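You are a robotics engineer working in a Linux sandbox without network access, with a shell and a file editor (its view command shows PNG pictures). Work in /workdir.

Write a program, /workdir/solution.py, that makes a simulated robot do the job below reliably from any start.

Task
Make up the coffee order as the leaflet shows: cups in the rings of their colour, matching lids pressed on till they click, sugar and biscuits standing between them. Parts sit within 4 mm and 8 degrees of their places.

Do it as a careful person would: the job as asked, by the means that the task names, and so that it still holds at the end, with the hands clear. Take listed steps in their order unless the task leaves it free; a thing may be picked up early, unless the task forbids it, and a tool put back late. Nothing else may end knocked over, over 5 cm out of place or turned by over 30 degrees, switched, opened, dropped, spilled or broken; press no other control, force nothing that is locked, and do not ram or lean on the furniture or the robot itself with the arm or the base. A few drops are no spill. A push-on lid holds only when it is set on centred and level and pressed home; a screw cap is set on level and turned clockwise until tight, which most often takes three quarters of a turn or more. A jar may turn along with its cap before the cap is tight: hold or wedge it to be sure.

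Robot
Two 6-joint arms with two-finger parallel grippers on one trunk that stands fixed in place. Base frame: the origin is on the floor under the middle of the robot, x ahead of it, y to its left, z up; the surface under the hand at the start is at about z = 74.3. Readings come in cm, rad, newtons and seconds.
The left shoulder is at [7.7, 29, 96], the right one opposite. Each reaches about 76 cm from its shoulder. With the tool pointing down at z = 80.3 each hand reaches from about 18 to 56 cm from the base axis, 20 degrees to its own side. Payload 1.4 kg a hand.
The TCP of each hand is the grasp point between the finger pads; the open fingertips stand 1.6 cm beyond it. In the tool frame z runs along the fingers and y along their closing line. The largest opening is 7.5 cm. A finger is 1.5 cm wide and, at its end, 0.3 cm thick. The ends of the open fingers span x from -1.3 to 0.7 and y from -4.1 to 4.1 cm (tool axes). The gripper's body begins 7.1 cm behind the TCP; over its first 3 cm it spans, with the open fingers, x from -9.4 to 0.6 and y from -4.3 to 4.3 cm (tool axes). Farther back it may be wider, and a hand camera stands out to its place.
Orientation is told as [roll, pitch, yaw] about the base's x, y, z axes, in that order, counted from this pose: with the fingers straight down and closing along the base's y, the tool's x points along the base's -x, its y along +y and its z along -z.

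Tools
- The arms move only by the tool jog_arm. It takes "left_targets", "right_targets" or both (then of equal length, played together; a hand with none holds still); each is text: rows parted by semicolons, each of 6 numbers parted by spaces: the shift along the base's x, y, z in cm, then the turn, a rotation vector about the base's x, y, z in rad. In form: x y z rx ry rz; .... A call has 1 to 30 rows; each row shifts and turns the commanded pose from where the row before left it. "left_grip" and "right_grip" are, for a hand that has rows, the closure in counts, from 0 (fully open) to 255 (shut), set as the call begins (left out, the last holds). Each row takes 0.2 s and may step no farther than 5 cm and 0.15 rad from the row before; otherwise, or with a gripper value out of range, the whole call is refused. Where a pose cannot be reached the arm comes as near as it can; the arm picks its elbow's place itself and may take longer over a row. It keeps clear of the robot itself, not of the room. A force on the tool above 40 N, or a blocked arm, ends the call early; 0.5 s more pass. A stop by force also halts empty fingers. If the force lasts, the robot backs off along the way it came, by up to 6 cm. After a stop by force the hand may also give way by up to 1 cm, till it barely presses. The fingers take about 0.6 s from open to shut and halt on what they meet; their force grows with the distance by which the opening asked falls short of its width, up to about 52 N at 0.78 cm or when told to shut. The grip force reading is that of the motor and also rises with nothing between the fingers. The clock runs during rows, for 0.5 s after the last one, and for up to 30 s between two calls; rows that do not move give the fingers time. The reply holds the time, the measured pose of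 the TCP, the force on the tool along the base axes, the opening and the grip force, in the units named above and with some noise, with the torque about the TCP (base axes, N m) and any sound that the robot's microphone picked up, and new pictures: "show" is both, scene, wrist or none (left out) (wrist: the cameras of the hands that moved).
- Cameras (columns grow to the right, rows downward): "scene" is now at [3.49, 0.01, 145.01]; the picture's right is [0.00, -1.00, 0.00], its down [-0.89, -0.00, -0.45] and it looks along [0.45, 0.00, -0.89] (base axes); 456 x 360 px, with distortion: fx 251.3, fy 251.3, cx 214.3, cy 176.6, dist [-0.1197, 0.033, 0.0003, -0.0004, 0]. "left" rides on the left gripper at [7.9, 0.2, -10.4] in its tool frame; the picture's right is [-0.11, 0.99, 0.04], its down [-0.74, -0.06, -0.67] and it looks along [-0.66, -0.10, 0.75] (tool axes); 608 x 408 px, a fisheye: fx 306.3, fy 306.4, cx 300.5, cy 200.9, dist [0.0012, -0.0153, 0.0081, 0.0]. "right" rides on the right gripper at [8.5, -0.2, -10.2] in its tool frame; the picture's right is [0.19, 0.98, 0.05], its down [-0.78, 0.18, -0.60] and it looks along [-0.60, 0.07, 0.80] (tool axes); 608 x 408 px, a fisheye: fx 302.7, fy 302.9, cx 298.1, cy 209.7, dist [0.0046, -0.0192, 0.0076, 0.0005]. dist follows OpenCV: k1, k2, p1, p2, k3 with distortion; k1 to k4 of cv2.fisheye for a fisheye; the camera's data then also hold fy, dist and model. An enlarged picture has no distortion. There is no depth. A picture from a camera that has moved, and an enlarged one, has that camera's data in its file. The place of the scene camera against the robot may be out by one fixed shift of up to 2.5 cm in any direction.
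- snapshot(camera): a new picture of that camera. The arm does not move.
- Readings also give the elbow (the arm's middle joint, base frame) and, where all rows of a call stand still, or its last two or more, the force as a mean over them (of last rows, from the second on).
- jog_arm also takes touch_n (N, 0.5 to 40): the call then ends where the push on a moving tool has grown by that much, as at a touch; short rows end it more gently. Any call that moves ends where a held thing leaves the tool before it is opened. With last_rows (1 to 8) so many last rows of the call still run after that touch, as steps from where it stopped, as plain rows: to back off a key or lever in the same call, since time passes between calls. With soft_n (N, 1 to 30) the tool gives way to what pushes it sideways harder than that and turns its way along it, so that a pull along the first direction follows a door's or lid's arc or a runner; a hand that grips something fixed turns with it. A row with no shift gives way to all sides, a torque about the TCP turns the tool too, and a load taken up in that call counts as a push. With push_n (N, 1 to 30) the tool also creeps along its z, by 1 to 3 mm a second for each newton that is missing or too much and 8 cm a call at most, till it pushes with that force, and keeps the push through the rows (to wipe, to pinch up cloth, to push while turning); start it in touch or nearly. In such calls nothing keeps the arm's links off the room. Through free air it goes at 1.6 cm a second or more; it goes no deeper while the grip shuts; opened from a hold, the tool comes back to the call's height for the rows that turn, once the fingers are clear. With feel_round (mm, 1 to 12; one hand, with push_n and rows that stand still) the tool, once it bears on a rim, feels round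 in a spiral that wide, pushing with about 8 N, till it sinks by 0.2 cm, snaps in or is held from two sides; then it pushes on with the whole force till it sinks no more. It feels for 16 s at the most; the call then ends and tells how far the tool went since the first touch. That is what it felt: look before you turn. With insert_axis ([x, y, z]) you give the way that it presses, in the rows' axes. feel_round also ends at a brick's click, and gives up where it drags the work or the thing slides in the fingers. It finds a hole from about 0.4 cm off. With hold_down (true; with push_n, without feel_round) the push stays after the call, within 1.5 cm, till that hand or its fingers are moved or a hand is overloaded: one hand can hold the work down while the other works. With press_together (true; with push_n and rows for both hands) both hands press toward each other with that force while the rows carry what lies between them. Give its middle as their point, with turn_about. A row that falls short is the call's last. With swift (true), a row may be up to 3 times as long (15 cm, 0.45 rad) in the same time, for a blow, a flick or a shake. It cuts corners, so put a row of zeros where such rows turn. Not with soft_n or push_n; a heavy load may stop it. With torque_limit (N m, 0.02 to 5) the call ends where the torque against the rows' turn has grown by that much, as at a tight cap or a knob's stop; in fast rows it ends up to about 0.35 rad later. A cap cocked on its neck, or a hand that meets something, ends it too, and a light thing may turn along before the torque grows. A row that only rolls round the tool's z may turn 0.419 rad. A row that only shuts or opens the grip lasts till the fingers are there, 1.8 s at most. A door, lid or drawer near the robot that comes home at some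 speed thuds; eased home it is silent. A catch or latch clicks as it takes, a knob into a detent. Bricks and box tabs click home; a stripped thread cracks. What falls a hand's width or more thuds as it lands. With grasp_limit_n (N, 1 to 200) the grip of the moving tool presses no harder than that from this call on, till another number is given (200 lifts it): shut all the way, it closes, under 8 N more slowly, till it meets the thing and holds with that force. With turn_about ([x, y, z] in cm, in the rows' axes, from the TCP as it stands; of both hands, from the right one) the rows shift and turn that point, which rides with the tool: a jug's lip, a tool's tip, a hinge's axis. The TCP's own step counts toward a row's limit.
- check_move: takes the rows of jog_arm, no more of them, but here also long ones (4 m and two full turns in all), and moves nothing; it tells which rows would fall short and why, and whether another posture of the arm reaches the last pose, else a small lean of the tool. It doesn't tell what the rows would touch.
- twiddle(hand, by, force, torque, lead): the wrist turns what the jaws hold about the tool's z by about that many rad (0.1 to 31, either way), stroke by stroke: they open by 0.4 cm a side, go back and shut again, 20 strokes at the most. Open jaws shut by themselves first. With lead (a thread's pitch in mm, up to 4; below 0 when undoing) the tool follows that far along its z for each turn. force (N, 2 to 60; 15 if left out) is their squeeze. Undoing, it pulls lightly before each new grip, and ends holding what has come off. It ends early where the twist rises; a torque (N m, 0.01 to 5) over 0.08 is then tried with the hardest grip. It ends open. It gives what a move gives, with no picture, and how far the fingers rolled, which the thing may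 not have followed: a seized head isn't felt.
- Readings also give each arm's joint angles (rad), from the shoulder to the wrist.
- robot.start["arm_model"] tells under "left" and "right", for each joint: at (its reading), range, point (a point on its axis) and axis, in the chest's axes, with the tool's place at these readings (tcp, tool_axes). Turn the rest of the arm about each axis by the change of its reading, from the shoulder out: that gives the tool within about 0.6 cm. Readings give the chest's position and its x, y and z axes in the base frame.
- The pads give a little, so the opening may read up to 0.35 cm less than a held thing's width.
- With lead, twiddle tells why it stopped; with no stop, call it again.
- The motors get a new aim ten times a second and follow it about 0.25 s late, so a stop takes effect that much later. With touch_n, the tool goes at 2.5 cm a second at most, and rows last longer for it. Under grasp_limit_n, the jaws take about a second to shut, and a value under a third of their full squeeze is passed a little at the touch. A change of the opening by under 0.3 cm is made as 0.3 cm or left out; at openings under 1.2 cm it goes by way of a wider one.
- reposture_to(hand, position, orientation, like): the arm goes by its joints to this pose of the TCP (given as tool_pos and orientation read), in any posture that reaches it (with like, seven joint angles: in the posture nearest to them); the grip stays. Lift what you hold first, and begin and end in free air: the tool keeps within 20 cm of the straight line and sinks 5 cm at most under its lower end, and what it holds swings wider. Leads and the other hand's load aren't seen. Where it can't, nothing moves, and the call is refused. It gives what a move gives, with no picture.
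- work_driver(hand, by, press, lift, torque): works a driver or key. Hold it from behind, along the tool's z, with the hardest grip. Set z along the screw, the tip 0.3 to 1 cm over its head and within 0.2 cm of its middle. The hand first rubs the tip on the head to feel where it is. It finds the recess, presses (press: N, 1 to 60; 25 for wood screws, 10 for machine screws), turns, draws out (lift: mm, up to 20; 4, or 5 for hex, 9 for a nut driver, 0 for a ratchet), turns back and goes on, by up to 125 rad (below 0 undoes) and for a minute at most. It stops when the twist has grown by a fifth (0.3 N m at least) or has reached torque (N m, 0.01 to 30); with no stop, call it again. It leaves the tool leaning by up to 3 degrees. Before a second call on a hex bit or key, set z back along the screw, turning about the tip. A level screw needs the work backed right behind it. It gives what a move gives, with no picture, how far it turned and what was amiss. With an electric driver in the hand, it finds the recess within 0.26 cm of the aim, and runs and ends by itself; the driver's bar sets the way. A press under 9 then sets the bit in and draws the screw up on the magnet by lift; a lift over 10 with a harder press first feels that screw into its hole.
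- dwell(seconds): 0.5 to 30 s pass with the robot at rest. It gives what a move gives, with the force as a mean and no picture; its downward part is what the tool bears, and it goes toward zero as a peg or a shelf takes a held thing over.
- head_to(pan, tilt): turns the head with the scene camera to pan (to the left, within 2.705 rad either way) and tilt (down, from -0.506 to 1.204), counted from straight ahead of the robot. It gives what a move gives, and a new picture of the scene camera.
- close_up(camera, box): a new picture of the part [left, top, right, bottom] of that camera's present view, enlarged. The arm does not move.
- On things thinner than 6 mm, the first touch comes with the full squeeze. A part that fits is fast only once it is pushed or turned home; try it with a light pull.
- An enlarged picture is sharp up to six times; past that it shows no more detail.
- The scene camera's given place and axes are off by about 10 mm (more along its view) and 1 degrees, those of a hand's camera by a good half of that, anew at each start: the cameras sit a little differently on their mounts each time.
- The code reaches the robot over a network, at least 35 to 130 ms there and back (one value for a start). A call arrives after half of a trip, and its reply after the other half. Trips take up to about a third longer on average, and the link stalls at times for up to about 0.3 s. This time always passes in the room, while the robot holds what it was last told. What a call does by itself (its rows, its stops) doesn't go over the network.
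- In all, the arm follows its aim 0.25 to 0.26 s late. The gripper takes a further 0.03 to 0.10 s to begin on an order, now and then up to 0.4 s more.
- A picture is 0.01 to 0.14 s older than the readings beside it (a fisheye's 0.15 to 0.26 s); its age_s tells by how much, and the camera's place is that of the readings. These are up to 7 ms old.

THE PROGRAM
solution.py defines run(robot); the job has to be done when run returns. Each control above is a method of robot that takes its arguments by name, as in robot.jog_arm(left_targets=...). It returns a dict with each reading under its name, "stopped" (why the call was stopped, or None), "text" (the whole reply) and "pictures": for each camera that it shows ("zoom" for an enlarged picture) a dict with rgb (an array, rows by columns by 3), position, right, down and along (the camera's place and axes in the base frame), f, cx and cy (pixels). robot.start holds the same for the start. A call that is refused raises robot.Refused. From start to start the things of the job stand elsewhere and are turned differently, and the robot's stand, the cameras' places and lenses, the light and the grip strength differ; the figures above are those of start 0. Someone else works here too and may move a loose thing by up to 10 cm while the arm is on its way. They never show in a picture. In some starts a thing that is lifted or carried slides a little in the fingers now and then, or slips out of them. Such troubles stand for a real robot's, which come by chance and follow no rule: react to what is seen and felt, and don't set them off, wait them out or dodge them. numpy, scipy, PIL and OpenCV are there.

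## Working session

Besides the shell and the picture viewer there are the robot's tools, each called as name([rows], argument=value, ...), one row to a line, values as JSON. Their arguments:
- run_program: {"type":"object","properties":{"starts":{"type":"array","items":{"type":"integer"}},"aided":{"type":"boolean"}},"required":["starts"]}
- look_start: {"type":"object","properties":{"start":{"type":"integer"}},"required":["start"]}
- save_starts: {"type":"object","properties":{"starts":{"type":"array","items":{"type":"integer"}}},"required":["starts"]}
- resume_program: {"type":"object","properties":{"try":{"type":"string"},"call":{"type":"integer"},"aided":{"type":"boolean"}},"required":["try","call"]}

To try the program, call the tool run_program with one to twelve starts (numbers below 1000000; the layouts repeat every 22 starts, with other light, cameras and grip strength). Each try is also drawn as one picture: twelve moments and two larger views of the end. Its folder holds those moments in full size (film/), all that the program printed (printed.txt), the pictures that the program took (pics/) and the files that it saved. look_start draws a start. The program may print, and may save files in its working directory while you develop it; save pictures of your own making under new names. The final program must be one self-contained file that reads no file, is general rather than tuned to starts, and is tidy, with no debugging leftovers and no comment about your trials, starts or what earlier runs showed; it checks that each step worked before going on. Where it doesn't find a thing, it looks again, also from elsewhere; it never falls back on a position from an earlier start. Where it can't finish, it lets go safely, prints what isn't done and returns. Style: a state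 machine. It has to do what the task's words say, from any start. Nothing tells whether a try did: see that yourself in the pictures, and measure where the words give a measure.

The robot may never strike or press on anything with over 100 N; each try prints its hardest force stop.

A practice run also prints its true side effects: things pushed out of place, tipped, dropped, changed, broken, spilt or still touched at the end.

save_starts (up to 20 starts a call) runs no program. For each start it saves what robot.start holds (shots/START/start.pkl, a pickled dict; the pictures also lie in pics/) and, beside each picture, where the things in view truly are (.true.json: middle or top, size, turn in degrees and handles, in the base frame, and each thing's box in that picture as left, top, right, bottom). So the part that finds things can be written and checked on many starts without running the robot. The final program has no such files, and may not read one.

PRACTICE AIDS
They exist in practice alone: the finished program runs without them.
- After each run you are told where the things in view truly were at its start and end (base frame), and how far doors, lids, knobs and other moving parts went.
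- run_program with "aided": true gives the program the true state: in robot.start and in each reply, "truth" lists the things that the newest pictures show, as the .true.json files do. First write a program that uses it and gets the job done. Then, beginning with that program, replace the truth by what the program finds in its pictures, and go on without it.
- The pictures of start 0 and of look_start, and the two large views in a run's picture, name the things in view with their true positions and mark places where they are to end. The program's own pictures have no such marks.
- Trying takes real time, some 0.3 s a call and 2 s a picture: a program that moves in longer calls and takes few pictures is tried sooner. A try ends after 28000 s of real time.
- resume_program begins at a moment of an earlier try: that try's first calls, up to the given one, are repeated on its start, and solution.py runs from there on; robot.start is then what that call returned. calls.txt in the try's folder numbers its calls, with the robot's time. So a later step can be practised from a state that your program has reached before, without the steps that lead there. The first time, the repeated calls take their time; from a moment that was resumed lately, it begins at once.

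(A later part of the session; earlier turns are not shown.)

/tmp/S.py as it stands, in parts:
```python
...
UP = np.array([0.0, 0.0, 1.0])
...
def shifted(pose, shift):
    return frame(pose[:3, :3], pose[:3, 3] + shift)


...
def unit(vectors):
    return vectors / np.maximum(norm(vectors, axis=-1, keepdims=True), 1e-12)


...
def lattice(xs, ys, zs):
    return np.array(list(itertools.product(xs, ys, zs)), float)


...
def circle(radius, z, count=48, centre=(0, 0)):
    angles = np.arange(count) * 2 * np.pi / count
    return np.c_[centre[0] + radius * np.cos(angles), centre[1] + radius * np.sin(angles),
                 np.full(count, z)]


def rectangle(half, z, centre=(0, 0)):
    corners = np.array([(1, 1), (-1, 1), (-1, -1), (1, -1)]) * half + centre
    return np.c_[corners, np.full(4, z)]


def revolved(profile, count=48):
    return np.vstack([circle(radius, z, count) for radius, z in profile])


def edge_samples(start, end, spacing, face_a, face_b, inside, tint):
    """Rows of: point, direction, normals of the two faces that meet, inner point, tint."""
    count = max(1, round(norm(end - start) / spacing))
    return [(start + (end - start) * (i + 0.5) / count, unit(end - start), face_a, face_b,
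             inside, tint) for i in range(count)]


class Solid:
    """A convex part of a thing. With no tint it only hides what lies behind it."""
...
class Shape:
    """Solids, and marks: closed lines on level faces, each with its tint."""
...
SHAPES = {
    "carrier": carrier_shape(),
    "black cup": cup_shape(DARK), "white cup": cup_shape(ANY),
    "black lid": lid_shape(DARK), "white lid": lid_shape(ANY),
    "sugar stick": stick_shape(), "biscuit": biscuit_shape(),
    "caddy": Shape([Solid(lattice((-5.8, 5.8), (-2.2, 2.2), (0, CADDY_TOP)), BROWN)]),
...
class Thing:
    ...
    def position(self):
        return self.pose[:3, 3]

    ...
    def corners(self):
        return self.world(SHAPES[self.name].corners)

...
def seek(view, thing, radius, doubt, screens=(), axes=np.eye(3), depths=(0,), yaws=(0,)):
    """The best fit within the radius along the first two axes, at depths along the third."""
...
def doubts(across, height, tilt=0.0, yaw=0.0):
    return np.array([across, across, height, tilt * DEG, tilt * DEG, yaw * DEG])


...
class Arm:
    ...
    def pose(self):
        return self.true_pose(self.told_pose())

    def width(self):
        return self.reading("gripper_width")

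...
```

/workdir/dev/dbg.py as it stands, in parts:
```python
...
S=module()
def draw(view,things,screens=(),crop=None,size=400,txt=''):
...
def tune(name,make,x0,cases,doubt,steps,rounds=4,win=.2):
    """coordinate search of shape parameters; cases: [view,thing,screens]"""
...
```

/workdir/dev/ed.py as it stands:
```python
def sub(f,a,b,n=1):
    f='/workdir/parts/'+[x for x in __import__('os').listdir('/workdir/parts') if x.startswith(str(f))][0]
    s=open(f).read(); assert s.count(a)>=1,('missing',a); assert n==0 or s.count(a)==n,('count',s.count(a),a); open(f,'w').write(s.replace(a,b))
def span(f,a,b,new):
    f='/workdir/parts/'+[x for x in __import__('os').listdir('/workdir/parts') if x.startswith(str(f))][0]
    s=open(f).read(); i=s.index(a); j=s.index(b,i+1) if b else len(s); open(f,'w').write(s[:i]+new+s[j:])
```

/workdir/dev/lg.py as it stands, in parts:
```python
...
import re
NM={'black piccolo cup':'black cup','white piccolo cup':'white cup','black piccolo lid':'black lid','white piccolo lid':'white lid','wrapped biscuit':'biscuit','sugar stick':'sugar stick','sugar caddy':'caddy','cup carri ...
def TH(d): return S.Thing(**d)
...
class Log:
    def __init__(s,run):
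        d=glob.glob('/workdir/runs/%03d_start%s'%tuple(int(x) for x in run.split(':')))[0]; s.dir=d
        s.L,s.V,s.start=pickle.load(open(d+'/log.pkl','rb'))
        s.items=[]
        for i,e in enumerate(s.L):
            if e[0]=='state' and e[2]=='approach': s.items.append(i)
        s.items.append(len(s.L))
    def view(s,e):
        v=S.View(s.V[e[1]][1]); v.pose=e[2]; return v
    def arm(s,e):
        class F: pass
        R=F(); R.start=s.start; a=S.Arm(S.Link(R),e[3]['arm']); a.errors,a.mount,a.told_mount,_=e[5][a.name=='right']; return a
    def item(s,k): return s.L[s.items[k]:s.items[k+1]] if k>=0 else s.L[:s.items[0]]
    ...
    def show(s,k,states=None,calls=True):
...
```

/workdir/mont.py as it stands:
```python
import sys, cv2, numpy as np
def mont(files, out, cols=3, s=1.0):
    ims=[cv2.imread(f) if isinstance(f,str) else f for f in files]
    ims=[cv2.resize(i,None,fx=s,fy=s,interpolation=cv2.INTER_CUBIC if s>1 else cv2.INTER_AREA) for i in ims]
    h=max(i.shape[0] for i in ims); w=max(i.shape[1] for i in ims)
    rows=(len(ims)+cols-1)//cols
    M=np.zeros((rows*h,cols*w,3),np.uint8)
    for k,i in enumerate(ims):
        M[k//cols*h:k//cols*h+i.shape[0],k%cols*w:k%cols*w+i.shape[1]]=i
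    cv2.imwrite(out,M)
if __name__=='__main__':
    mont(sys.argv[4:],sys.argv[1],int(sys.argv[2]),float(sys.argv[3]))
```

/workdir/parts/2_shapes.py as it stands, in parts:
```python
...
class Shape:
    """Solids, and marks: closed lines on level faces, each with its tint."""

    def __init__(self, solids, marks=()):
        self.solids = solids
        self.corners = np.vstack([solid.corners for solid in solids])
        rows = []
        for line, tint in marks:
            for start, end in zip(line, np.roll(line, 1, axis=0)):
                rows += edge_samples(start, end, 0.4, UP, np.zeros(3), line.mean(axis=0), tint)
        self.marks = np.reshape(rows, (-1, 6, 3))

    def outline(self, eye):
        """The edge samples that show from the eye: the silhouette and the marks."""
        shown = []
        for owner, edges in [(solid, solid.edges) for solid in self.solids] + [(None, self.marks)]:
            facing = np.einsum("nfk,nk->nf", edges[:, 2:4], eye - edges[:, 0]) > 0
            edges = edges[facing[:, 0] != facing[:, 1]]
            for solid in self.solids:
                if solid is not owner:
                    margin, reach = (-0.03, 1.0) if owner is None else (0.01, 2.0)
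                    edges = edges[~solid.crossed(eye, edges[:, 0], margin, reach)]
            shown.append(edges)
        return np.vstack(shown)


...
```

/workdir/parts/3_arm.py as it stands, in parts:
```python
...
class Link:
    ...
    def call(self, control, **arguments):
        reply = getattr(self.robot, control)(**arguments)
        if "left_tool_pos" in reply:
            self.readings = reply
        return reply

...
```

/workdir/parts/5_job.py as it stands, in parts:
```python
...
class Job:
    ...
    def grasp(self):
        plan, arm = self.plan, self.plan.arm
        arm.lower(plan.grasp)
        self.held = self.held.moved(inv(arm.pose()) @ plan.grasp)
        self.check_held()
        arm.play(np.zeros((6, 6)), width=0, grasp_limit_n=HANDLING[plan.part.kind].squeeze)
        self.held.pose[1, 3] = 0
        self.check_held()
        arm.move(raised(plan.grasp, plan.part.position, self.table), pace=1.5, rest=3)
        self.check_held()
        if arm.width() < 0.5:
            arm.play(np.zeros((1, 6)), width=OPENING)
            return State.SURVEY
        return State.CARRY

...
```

```bash
cd /workdir/dev && export OMP_NUM_THREADS=1 && cat > cs.py <<'E'
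from lg import *
def cases(runs,kind,stages):
    """stage: a approach, g open, c closed, l lifted, h hover"""
    C=[]
    for r in runs:
        g=Log(r); t=[t for t in g.start['truth'] if t['name']=='cup carrier'][0]; sc=(t['size'][0]+t['size'][1])/42.4
        for k in range(len(g.items)-1):
            I=g.item(k); p=I[0][3]
            if p['part']['name'].split()[-1]!=kind: continue
            a=g.arm(I[0]); z0=I[0][4]['pose'][2,3]+.6*sc*(kind in('stick','biscuit')); zc=None; st=None
            for e in I:
                if e[0]=='state': st=e[2]
                if e[0]=='call' and 'left_tool_pos' in e[4]:
                    a.link.readings=e[4]
                    if 'grasp_limit_n' in e[3]: zc=a.pose()[2,3]
                if e[0]=='seek' and st in('approach','grasp','insert','carry') and e[5]['match']>.5 and e[5]['name']==p['part']['name']:
                    t=TH(e[5]); z=z0+(0 if zc is None else a.pose()[2,3]-zc)
                    s='a' if st=='approach' else 'g' if zc is None else 'c' if st=='grasp' and z<z0+.5 else 'l' if st!='insert' else 'h' if t.position[2]>I[0][4]['pose'][2,3]+(6.7 if kind=='lid' else 3.2)*sc else 'x'
                    if s not in stages or zc is not None and a.width()<.3: continue
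                    v=g.view(e); eye=v.pose[:3,3]; mid=t.corners().mean(0); sh=(mid-eye)*(z-t.position[2])/(mid-eye)[2]
                    t=S.replace(t,pose=S.shifted(t.pose,sh)); t.tag='%s#%d%s'%(r,k,s); C.append([v,t,[TH(x) for x in e[4] if S.norm(x['pose'][:3,3]-t.position)<22]])
    return C
E
python3 - <<'E'
from cs import *
R=('7:8','7:2'); ims=[]
for kind,st,idx in(('cup','g',(0,1,5)),('lid','g',(0,1,5)),('stick','l',(0,1)),('biscuit','l',(0,2,3))):
    C=cases(R,kind,st)
    ims+=[draw(C[i][0],[C[i][1]],C[i][2],crop=1.1,size=400,txt=C[i][1].tag) for i in idx if i<len(C)]
mont(ims,'/workdir/v/a.png',4)
E
```

```text
(no output)
```

View /workdir/v/a.png

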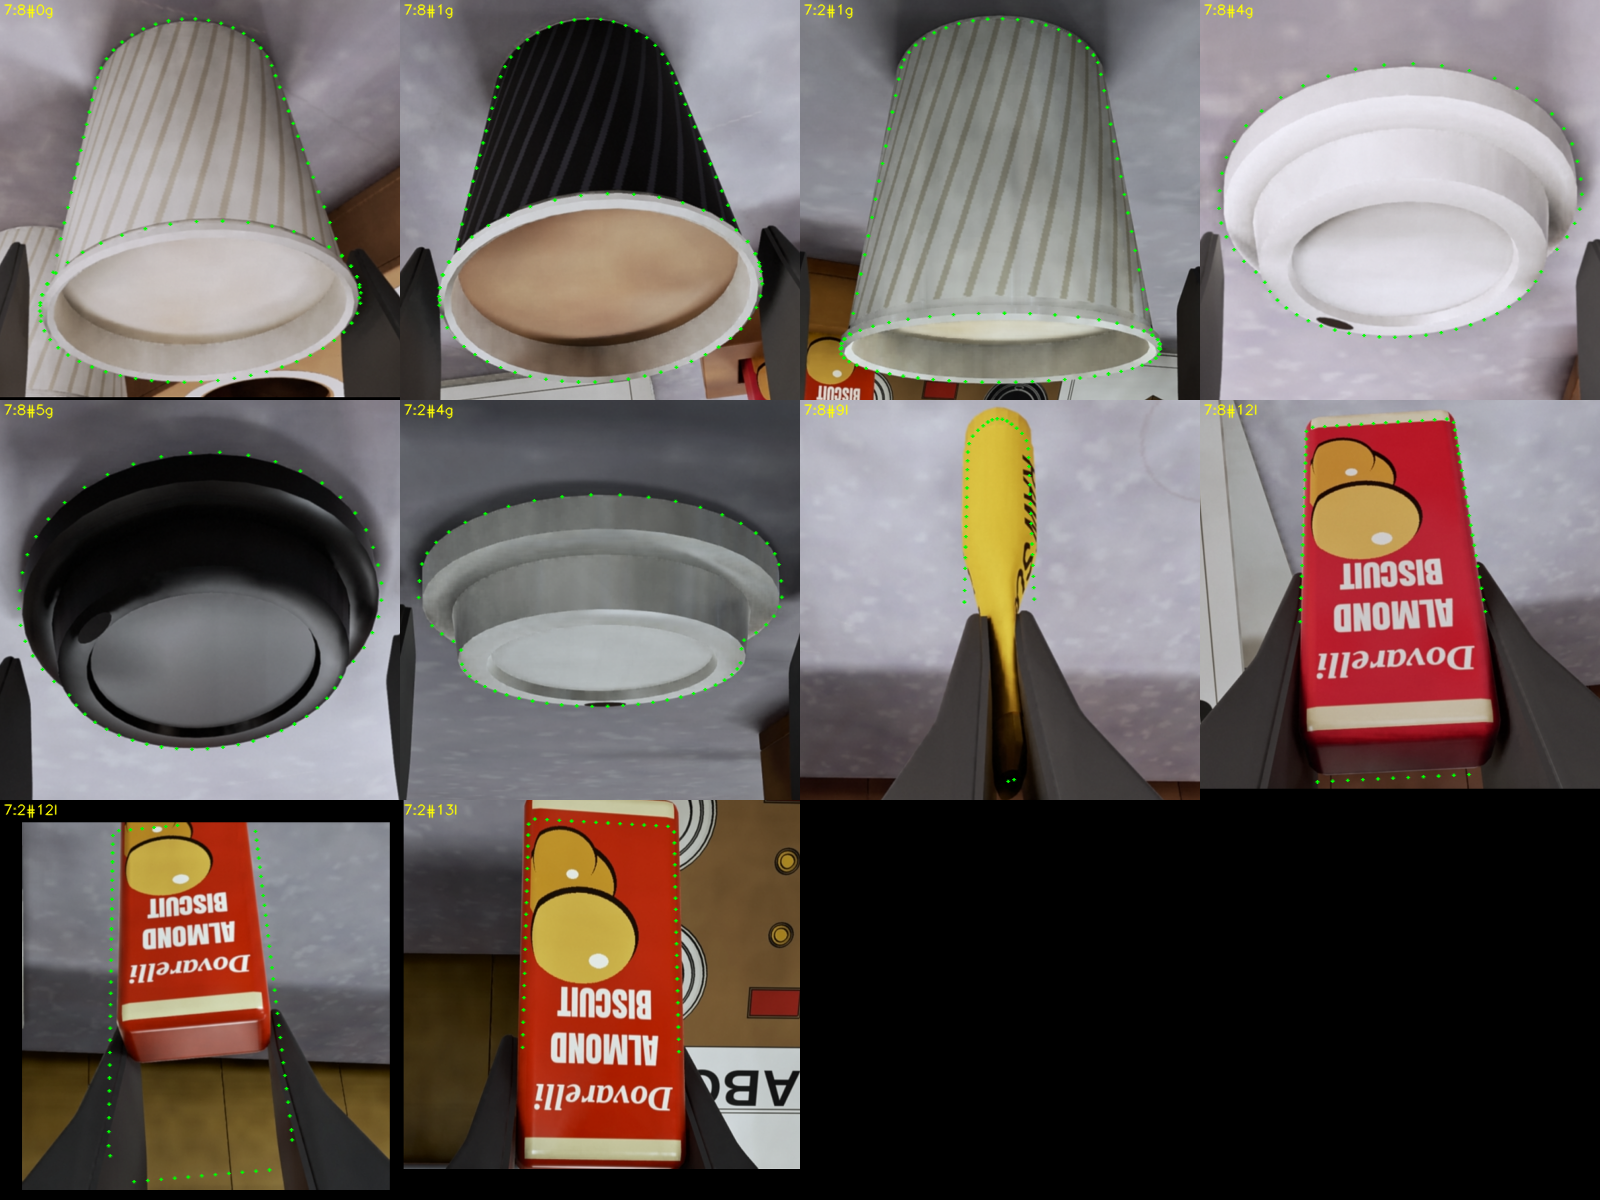

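```bash
cd /workdir/dev && export OMP_NUM_THREADS=1 && python3 - <<'E'
from ed import *
sub(2,'''"""Solids, and marks: closed lines on level faces, each with its tint."""''','''"""Solids, and marks: closed lines that run anticlockwise on a face, each with its tint."""''')
sub(2,'''            for start, end in zip(line, np.roll(line, 1, axis=0)):
                rows += edge_samples(start, end, 0.4, UP, np.zeros(3), line.mean(axis=0), tint)''','''            face = unit(np.cross(line[1] - line[0], line[2] - line[1]))
            for start, end in zip(line, np.roll(line, 1, axis=0)):
                rows += edge_samples(start, end, 0.4, face, np.zeros(3), line.mean(axis=0), tint)''')
E
cat > t16.py <<'E'
from cs import *
R=('7:8','7:2','7:4'); which=sys.argv[1]
def cup(x):
    for n,t in(('black cup',S.DARK),('white cup',S.ANY)):
        S.SHAPES[n]=S.Shape([S.Solid(S.revolved([(x[0],0),(x[1],x[2])]),t),S.Solid(S.revolved([(x[1]+.02,x[2]),(x[3],x[4]-.1),(x[3],x[4])]),S.ANY)],[(S.circle(x[1]+.02,x[2]),S.LIGHT)] if t==S.DARK and 0 else [])
def lid(x):
    for n,t in(('black lid',S.DARK),('white lid',S.ANY)):
        S.SHAPES[n]=S.Shape([S.Solid(S.revolved([(x[0],0),(x[1],x[2])]),t),S.Solid(S.revolved([(x[3],x[2]),(x[4],x[5])]),t)])
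def stick(x):
    S.SHAPES['sugar stick']=S.Shape([S.Solid(S.revolved([(x[1],0),(x[0],x[2]),(x[3],x[4]-x[2]),(x[1],x[4])],20),S.YELLOW,.25)])
def biscuit(x):
    a,b,c=x[:3]; body=np.vstack([S.rectangle(h,z) for h in((a,b-c),(a-c,b)) for z in(x[4],x[7]-c)]+[S.rectangle((a-c,b-c),x[7])])
    marks=[(np.array([(-w*sd,b*sd,z) for w,z in((1.3,z1),(-1.3,z1),(-1.3,z0),(1.3,z0))]),S.LIGHT) for sd in(1,-1) for z0,z1 in(x[3:5],x[5:7])]
    S.SHAPES['biscuit']=S.Shape([S.Solid(body,S.RED,.25),S.Solid(S.lattice((-a,a),(-b,b),(0,x[4])))],marks)
f,x0,st,yaw={'cup':(cup,[2.2,2.98,5.95,3.1,6.2],'ag',0),'lid':(lid,[3.33,3.3,.65,2.65,2.55,1.6],'ag',0),'stick':(stick,[.59,.3,.4,.57,7.4],'aglh',0),'biscuit':(biscuit,[1.5,.8,.12,.25,.65,6.55,6.95,7.2],'aglh',5)}[which]
C=cases(R,which,st)
if which in('cup','lid'): C=C[1::3]+C[2::3]
f(np.array(x0)); D=S.doubts(.5,.015,1.5*(which in('stick','biscuit')),yaw)
for c in C: c[1]=S.seek(c[0],c[1],.6,D,c[2])
C=[c for c in C if c[1].match>.45]; print(len(C),[round(c[1].match,2) for c in C])
x,res=tune(which,f,x0,C,D,.04,rounds=3); print([round(t.match,2) for t in res])
mont([draw(c[0],[t],c[2],crop=1.1,size=330) for c,t in list(zip(C,res))[::max(1,len(C)//5)][:5]],f'/workdir/v/{which}.png',5)
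E
(python3 t16.py cup > /tmp/o1; python3 t16.py stick >> /tmp/o1) & (python3 t16.py lid > /tmp/o2; python3 t16.py biscuit >>/tmp/o2); wait; sed 's/np.float64//g' /tmp/o1 /tmp/o2; python3 - <<'E'
from lg import *
Log('7:2').show(12,states=['approach','grasp'])
E
```

```text
23 [(0.8), (0.75), (0.86), (0.74), (0.63), (0.83), (0.74), (0.68), (0.51), (0.63), (0.72), (0.69), (0.56), (0.73), (0.7), (0.85), (0.8), (0.81), (0.86), (0.86), (0.59), (0.87), (0.85)]
0 1.171 [2.24, 2.98, 5.87, 3.1, 6.16]
1 0.962 [2.264, 3.004, 5.894, 3.124, 6.136]
2 0.881 [2.278, 3.018, 5.923, 3.124, 6.122]
[(0.99), (1.0), (0.98), (0.98), (0.78), (0.81), (0.96), (0.98), (0.59), (0.62), (0.69), (0.99), (0.67), (0.93), (0.91), (0.98), (0.99), (1.0), (1.0), (0.99), (0.66), (1.0), (1.0)]
22 [(0.64), (0.66), (0.77), (0.55), (0.55), (0.52), (0.62), (0.63), (0.65), (0.77), (0.63), (0.79), (0.69), (0.73), (0.75), (0.61), (0.56), (0.5), (0.69), (0.71), (0.66), (0.57)]
0 1.277 [0.63, 0.42, 0.4, 0.61, 7.4]
1 1.241 [0.63, 0.42, 0.328, 0.61, 7.448]
2 1.241 [0.63, 0.42, 0.314, 0.61, 7.448]
[(0.83), (0.83), (0.75), (0.71), (0.45), (0.5), (0.69), (0.83), (0.9), (0.83), (0.81), (1.0), (0.87), (0.79), (0.81), (0.83), (0.75), (0.79), (0.73), (0.82), (0.74), (0.71)]
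27 [(0.77), (0.79), (0.77), (0.79), (0.79), (0.82), (0.83), (0.83), (0.89), (0.83), (0.76), (0.77), (0.87), (0.71), (0.46), (0.56), (0.5), (0.57), (0.58), (0.82), (0.68), (0.84), (0.88), (0.88), (0.6), (0.63), (0.48)]
0 0.940 [3.29, 3.26, 0.61, 2.65, 2.55, 1.6]
1 0.779 [3.314, 3.284, 0.562, 2.818, 2.55, 1.6]
2 0.759 [3.328, 3.284, 0.562, 2.832, 2.536, 1.586]
[(0.95), (1.0), (0.95), (0.93), (0.98), (0.93), (0.96), (0.61), (0.81), (0.91), (0.96), (1.0), (1.0), (0.93), (0.67), (0.95), (0.88), (0.89), (0.98), (0.95), (0.98), (0.82), (0.93), (0.9), (1.0), (1.0), (0.8)]
34 [(0.69), (0.75), (0.76), (0.68), (0.68), (0.67), (0.79), (0.78), (0.69), (0.73), (0.78), (0.69), (0.75), (0.79), (0.79), (0.91), (0.6), (0.69), (0.86), (0.86), (0.69), (0.76), (0.63), (0.66), (0.94), (0.96), (0.74), (0.8), (0.7), (0.58), (0.57), (0.52), (0.55), (0.59)]
0 1.119 [1.5, 0.72, 0.16, 0.37, 0.65, 6.55, 6.95, 7.2]
1 1.070 [1.5, 0.744, 0.16, 0.346, 0.626, 6.55, 6.95, 7.2]
2 1.048 [1.5, 0.744, 0.16, 0.346, 0.64, 6.564, 6.964, 7.2]
[(0.94), (0.96), (0.97), (0.67), (0.89), (0.82), (0.97), (0.99), (0.97), (0.95), (0.9), (0.96), (0.86), (0.99), (0.97), (0.96), (0.54), (0.82), (0.93), (0.88), (0.76), (0.73), (0.7), (0.77), (0.78), (0.94), (0.85), (0.78), (0.8), (0.56), (0.58), (0.53), (0.56), (0.6)]
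#12 call 410 biscuit left merit 1.2 lean 30 at [57.9 28.0] hd 25 -> [47.0 5.9] hd 0
-- approach
411 [37.89 -20.39 -11.90] {'grip': 93} -> [57.93 28.15 15.49] F [-3 1 -1] w4.67 g0 T[58.5 28.5 77.1]0 
412 [0.03 -0.20 -5.43]  -> [58.05 27.97 10.31] F [-1 0 -0] w4.67 g0 T[58.5 28.5 77.1]0 
     v155 biscuit m0.95 n59 d[0.48 0.08 -0.23] r[0.0 0.0 -0.0] at [58.42 28.04 0.32]
414 [0.38 0.07 -0.96]  -> [58.25 27.94 9.14] F [-1 1 -0] w4.67 g0 T[58.5 28.5 77.1]0 
     v156 biscuit m0.95 n61 d[0.02 0.01 0.08] r[0.0 0.0 0.0] at [58.44 28.05 0.40]
-- grasp
416 [0.20 0.11 -0.80]  -> [58.31 28.05 8.16] F [-0 -0 -0] w4.67 g0 T[58.5 28.5 77.1]0 
417 [0.13 -0.00 -0.79]  -> [58.66 27.99 7.62] F [-0 -0 1] w4.67 g0 T[58.5 28.5 77.1]0 
418 [-0.22 0.06 -0.81]  -> [58.48 28.01 6.88] F [-0 0 1] w4.67 g0 T[58.5 28.5 77.1]0 
419 [-0.04 0.04 -0.81]  -> [58.40 28.09 6.01] F [2 0 2] w4.67 g0 T[58.5 28.5 77.1]0 
420 [0.04 -0.04 -0.46]  -> [58.31 28.03 5.37] F [-2 0 1] w4.67 g0 T[58.5 28.5 77.1]0 
     v157 biscuit m0.88 n56 d[0.08 0.27 0.08] r[0.5 -0.6 -0.5] at [58.53 28.32 0.47]
422 [0.00 0.00 0.00] {'grasp_limit_n': 6, 'grip': 255} -> [58.32 28.00 5.38] F [-1 0 0] w2.75 g6 T[58.6 28.4 77.1]0 
     v158 biscuit m1.00 n31 d[-0.14 -0.03 -0.30] r[-0.0 0.4 -0.6] at [58.47 28.10 0.19]
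424 [0.09 0.04 9.68]  -> [58.45 28.01 14.10] F [-0 -0 -1] w2.73 g5 T[58.5 28.4 83.3]7 
     v159 biscuit m0.64 n46 d[-0.11 -0.03 -0.24] r[1.7 -2.9 0.5] at [58.48 28.10 8.66]
```

```bash
cd /workdir && python3 mont.py v/a.png 1 1 v/cup.png v/lid.png v/stick.png v/biscuit.png
```

```text
(no output)
```

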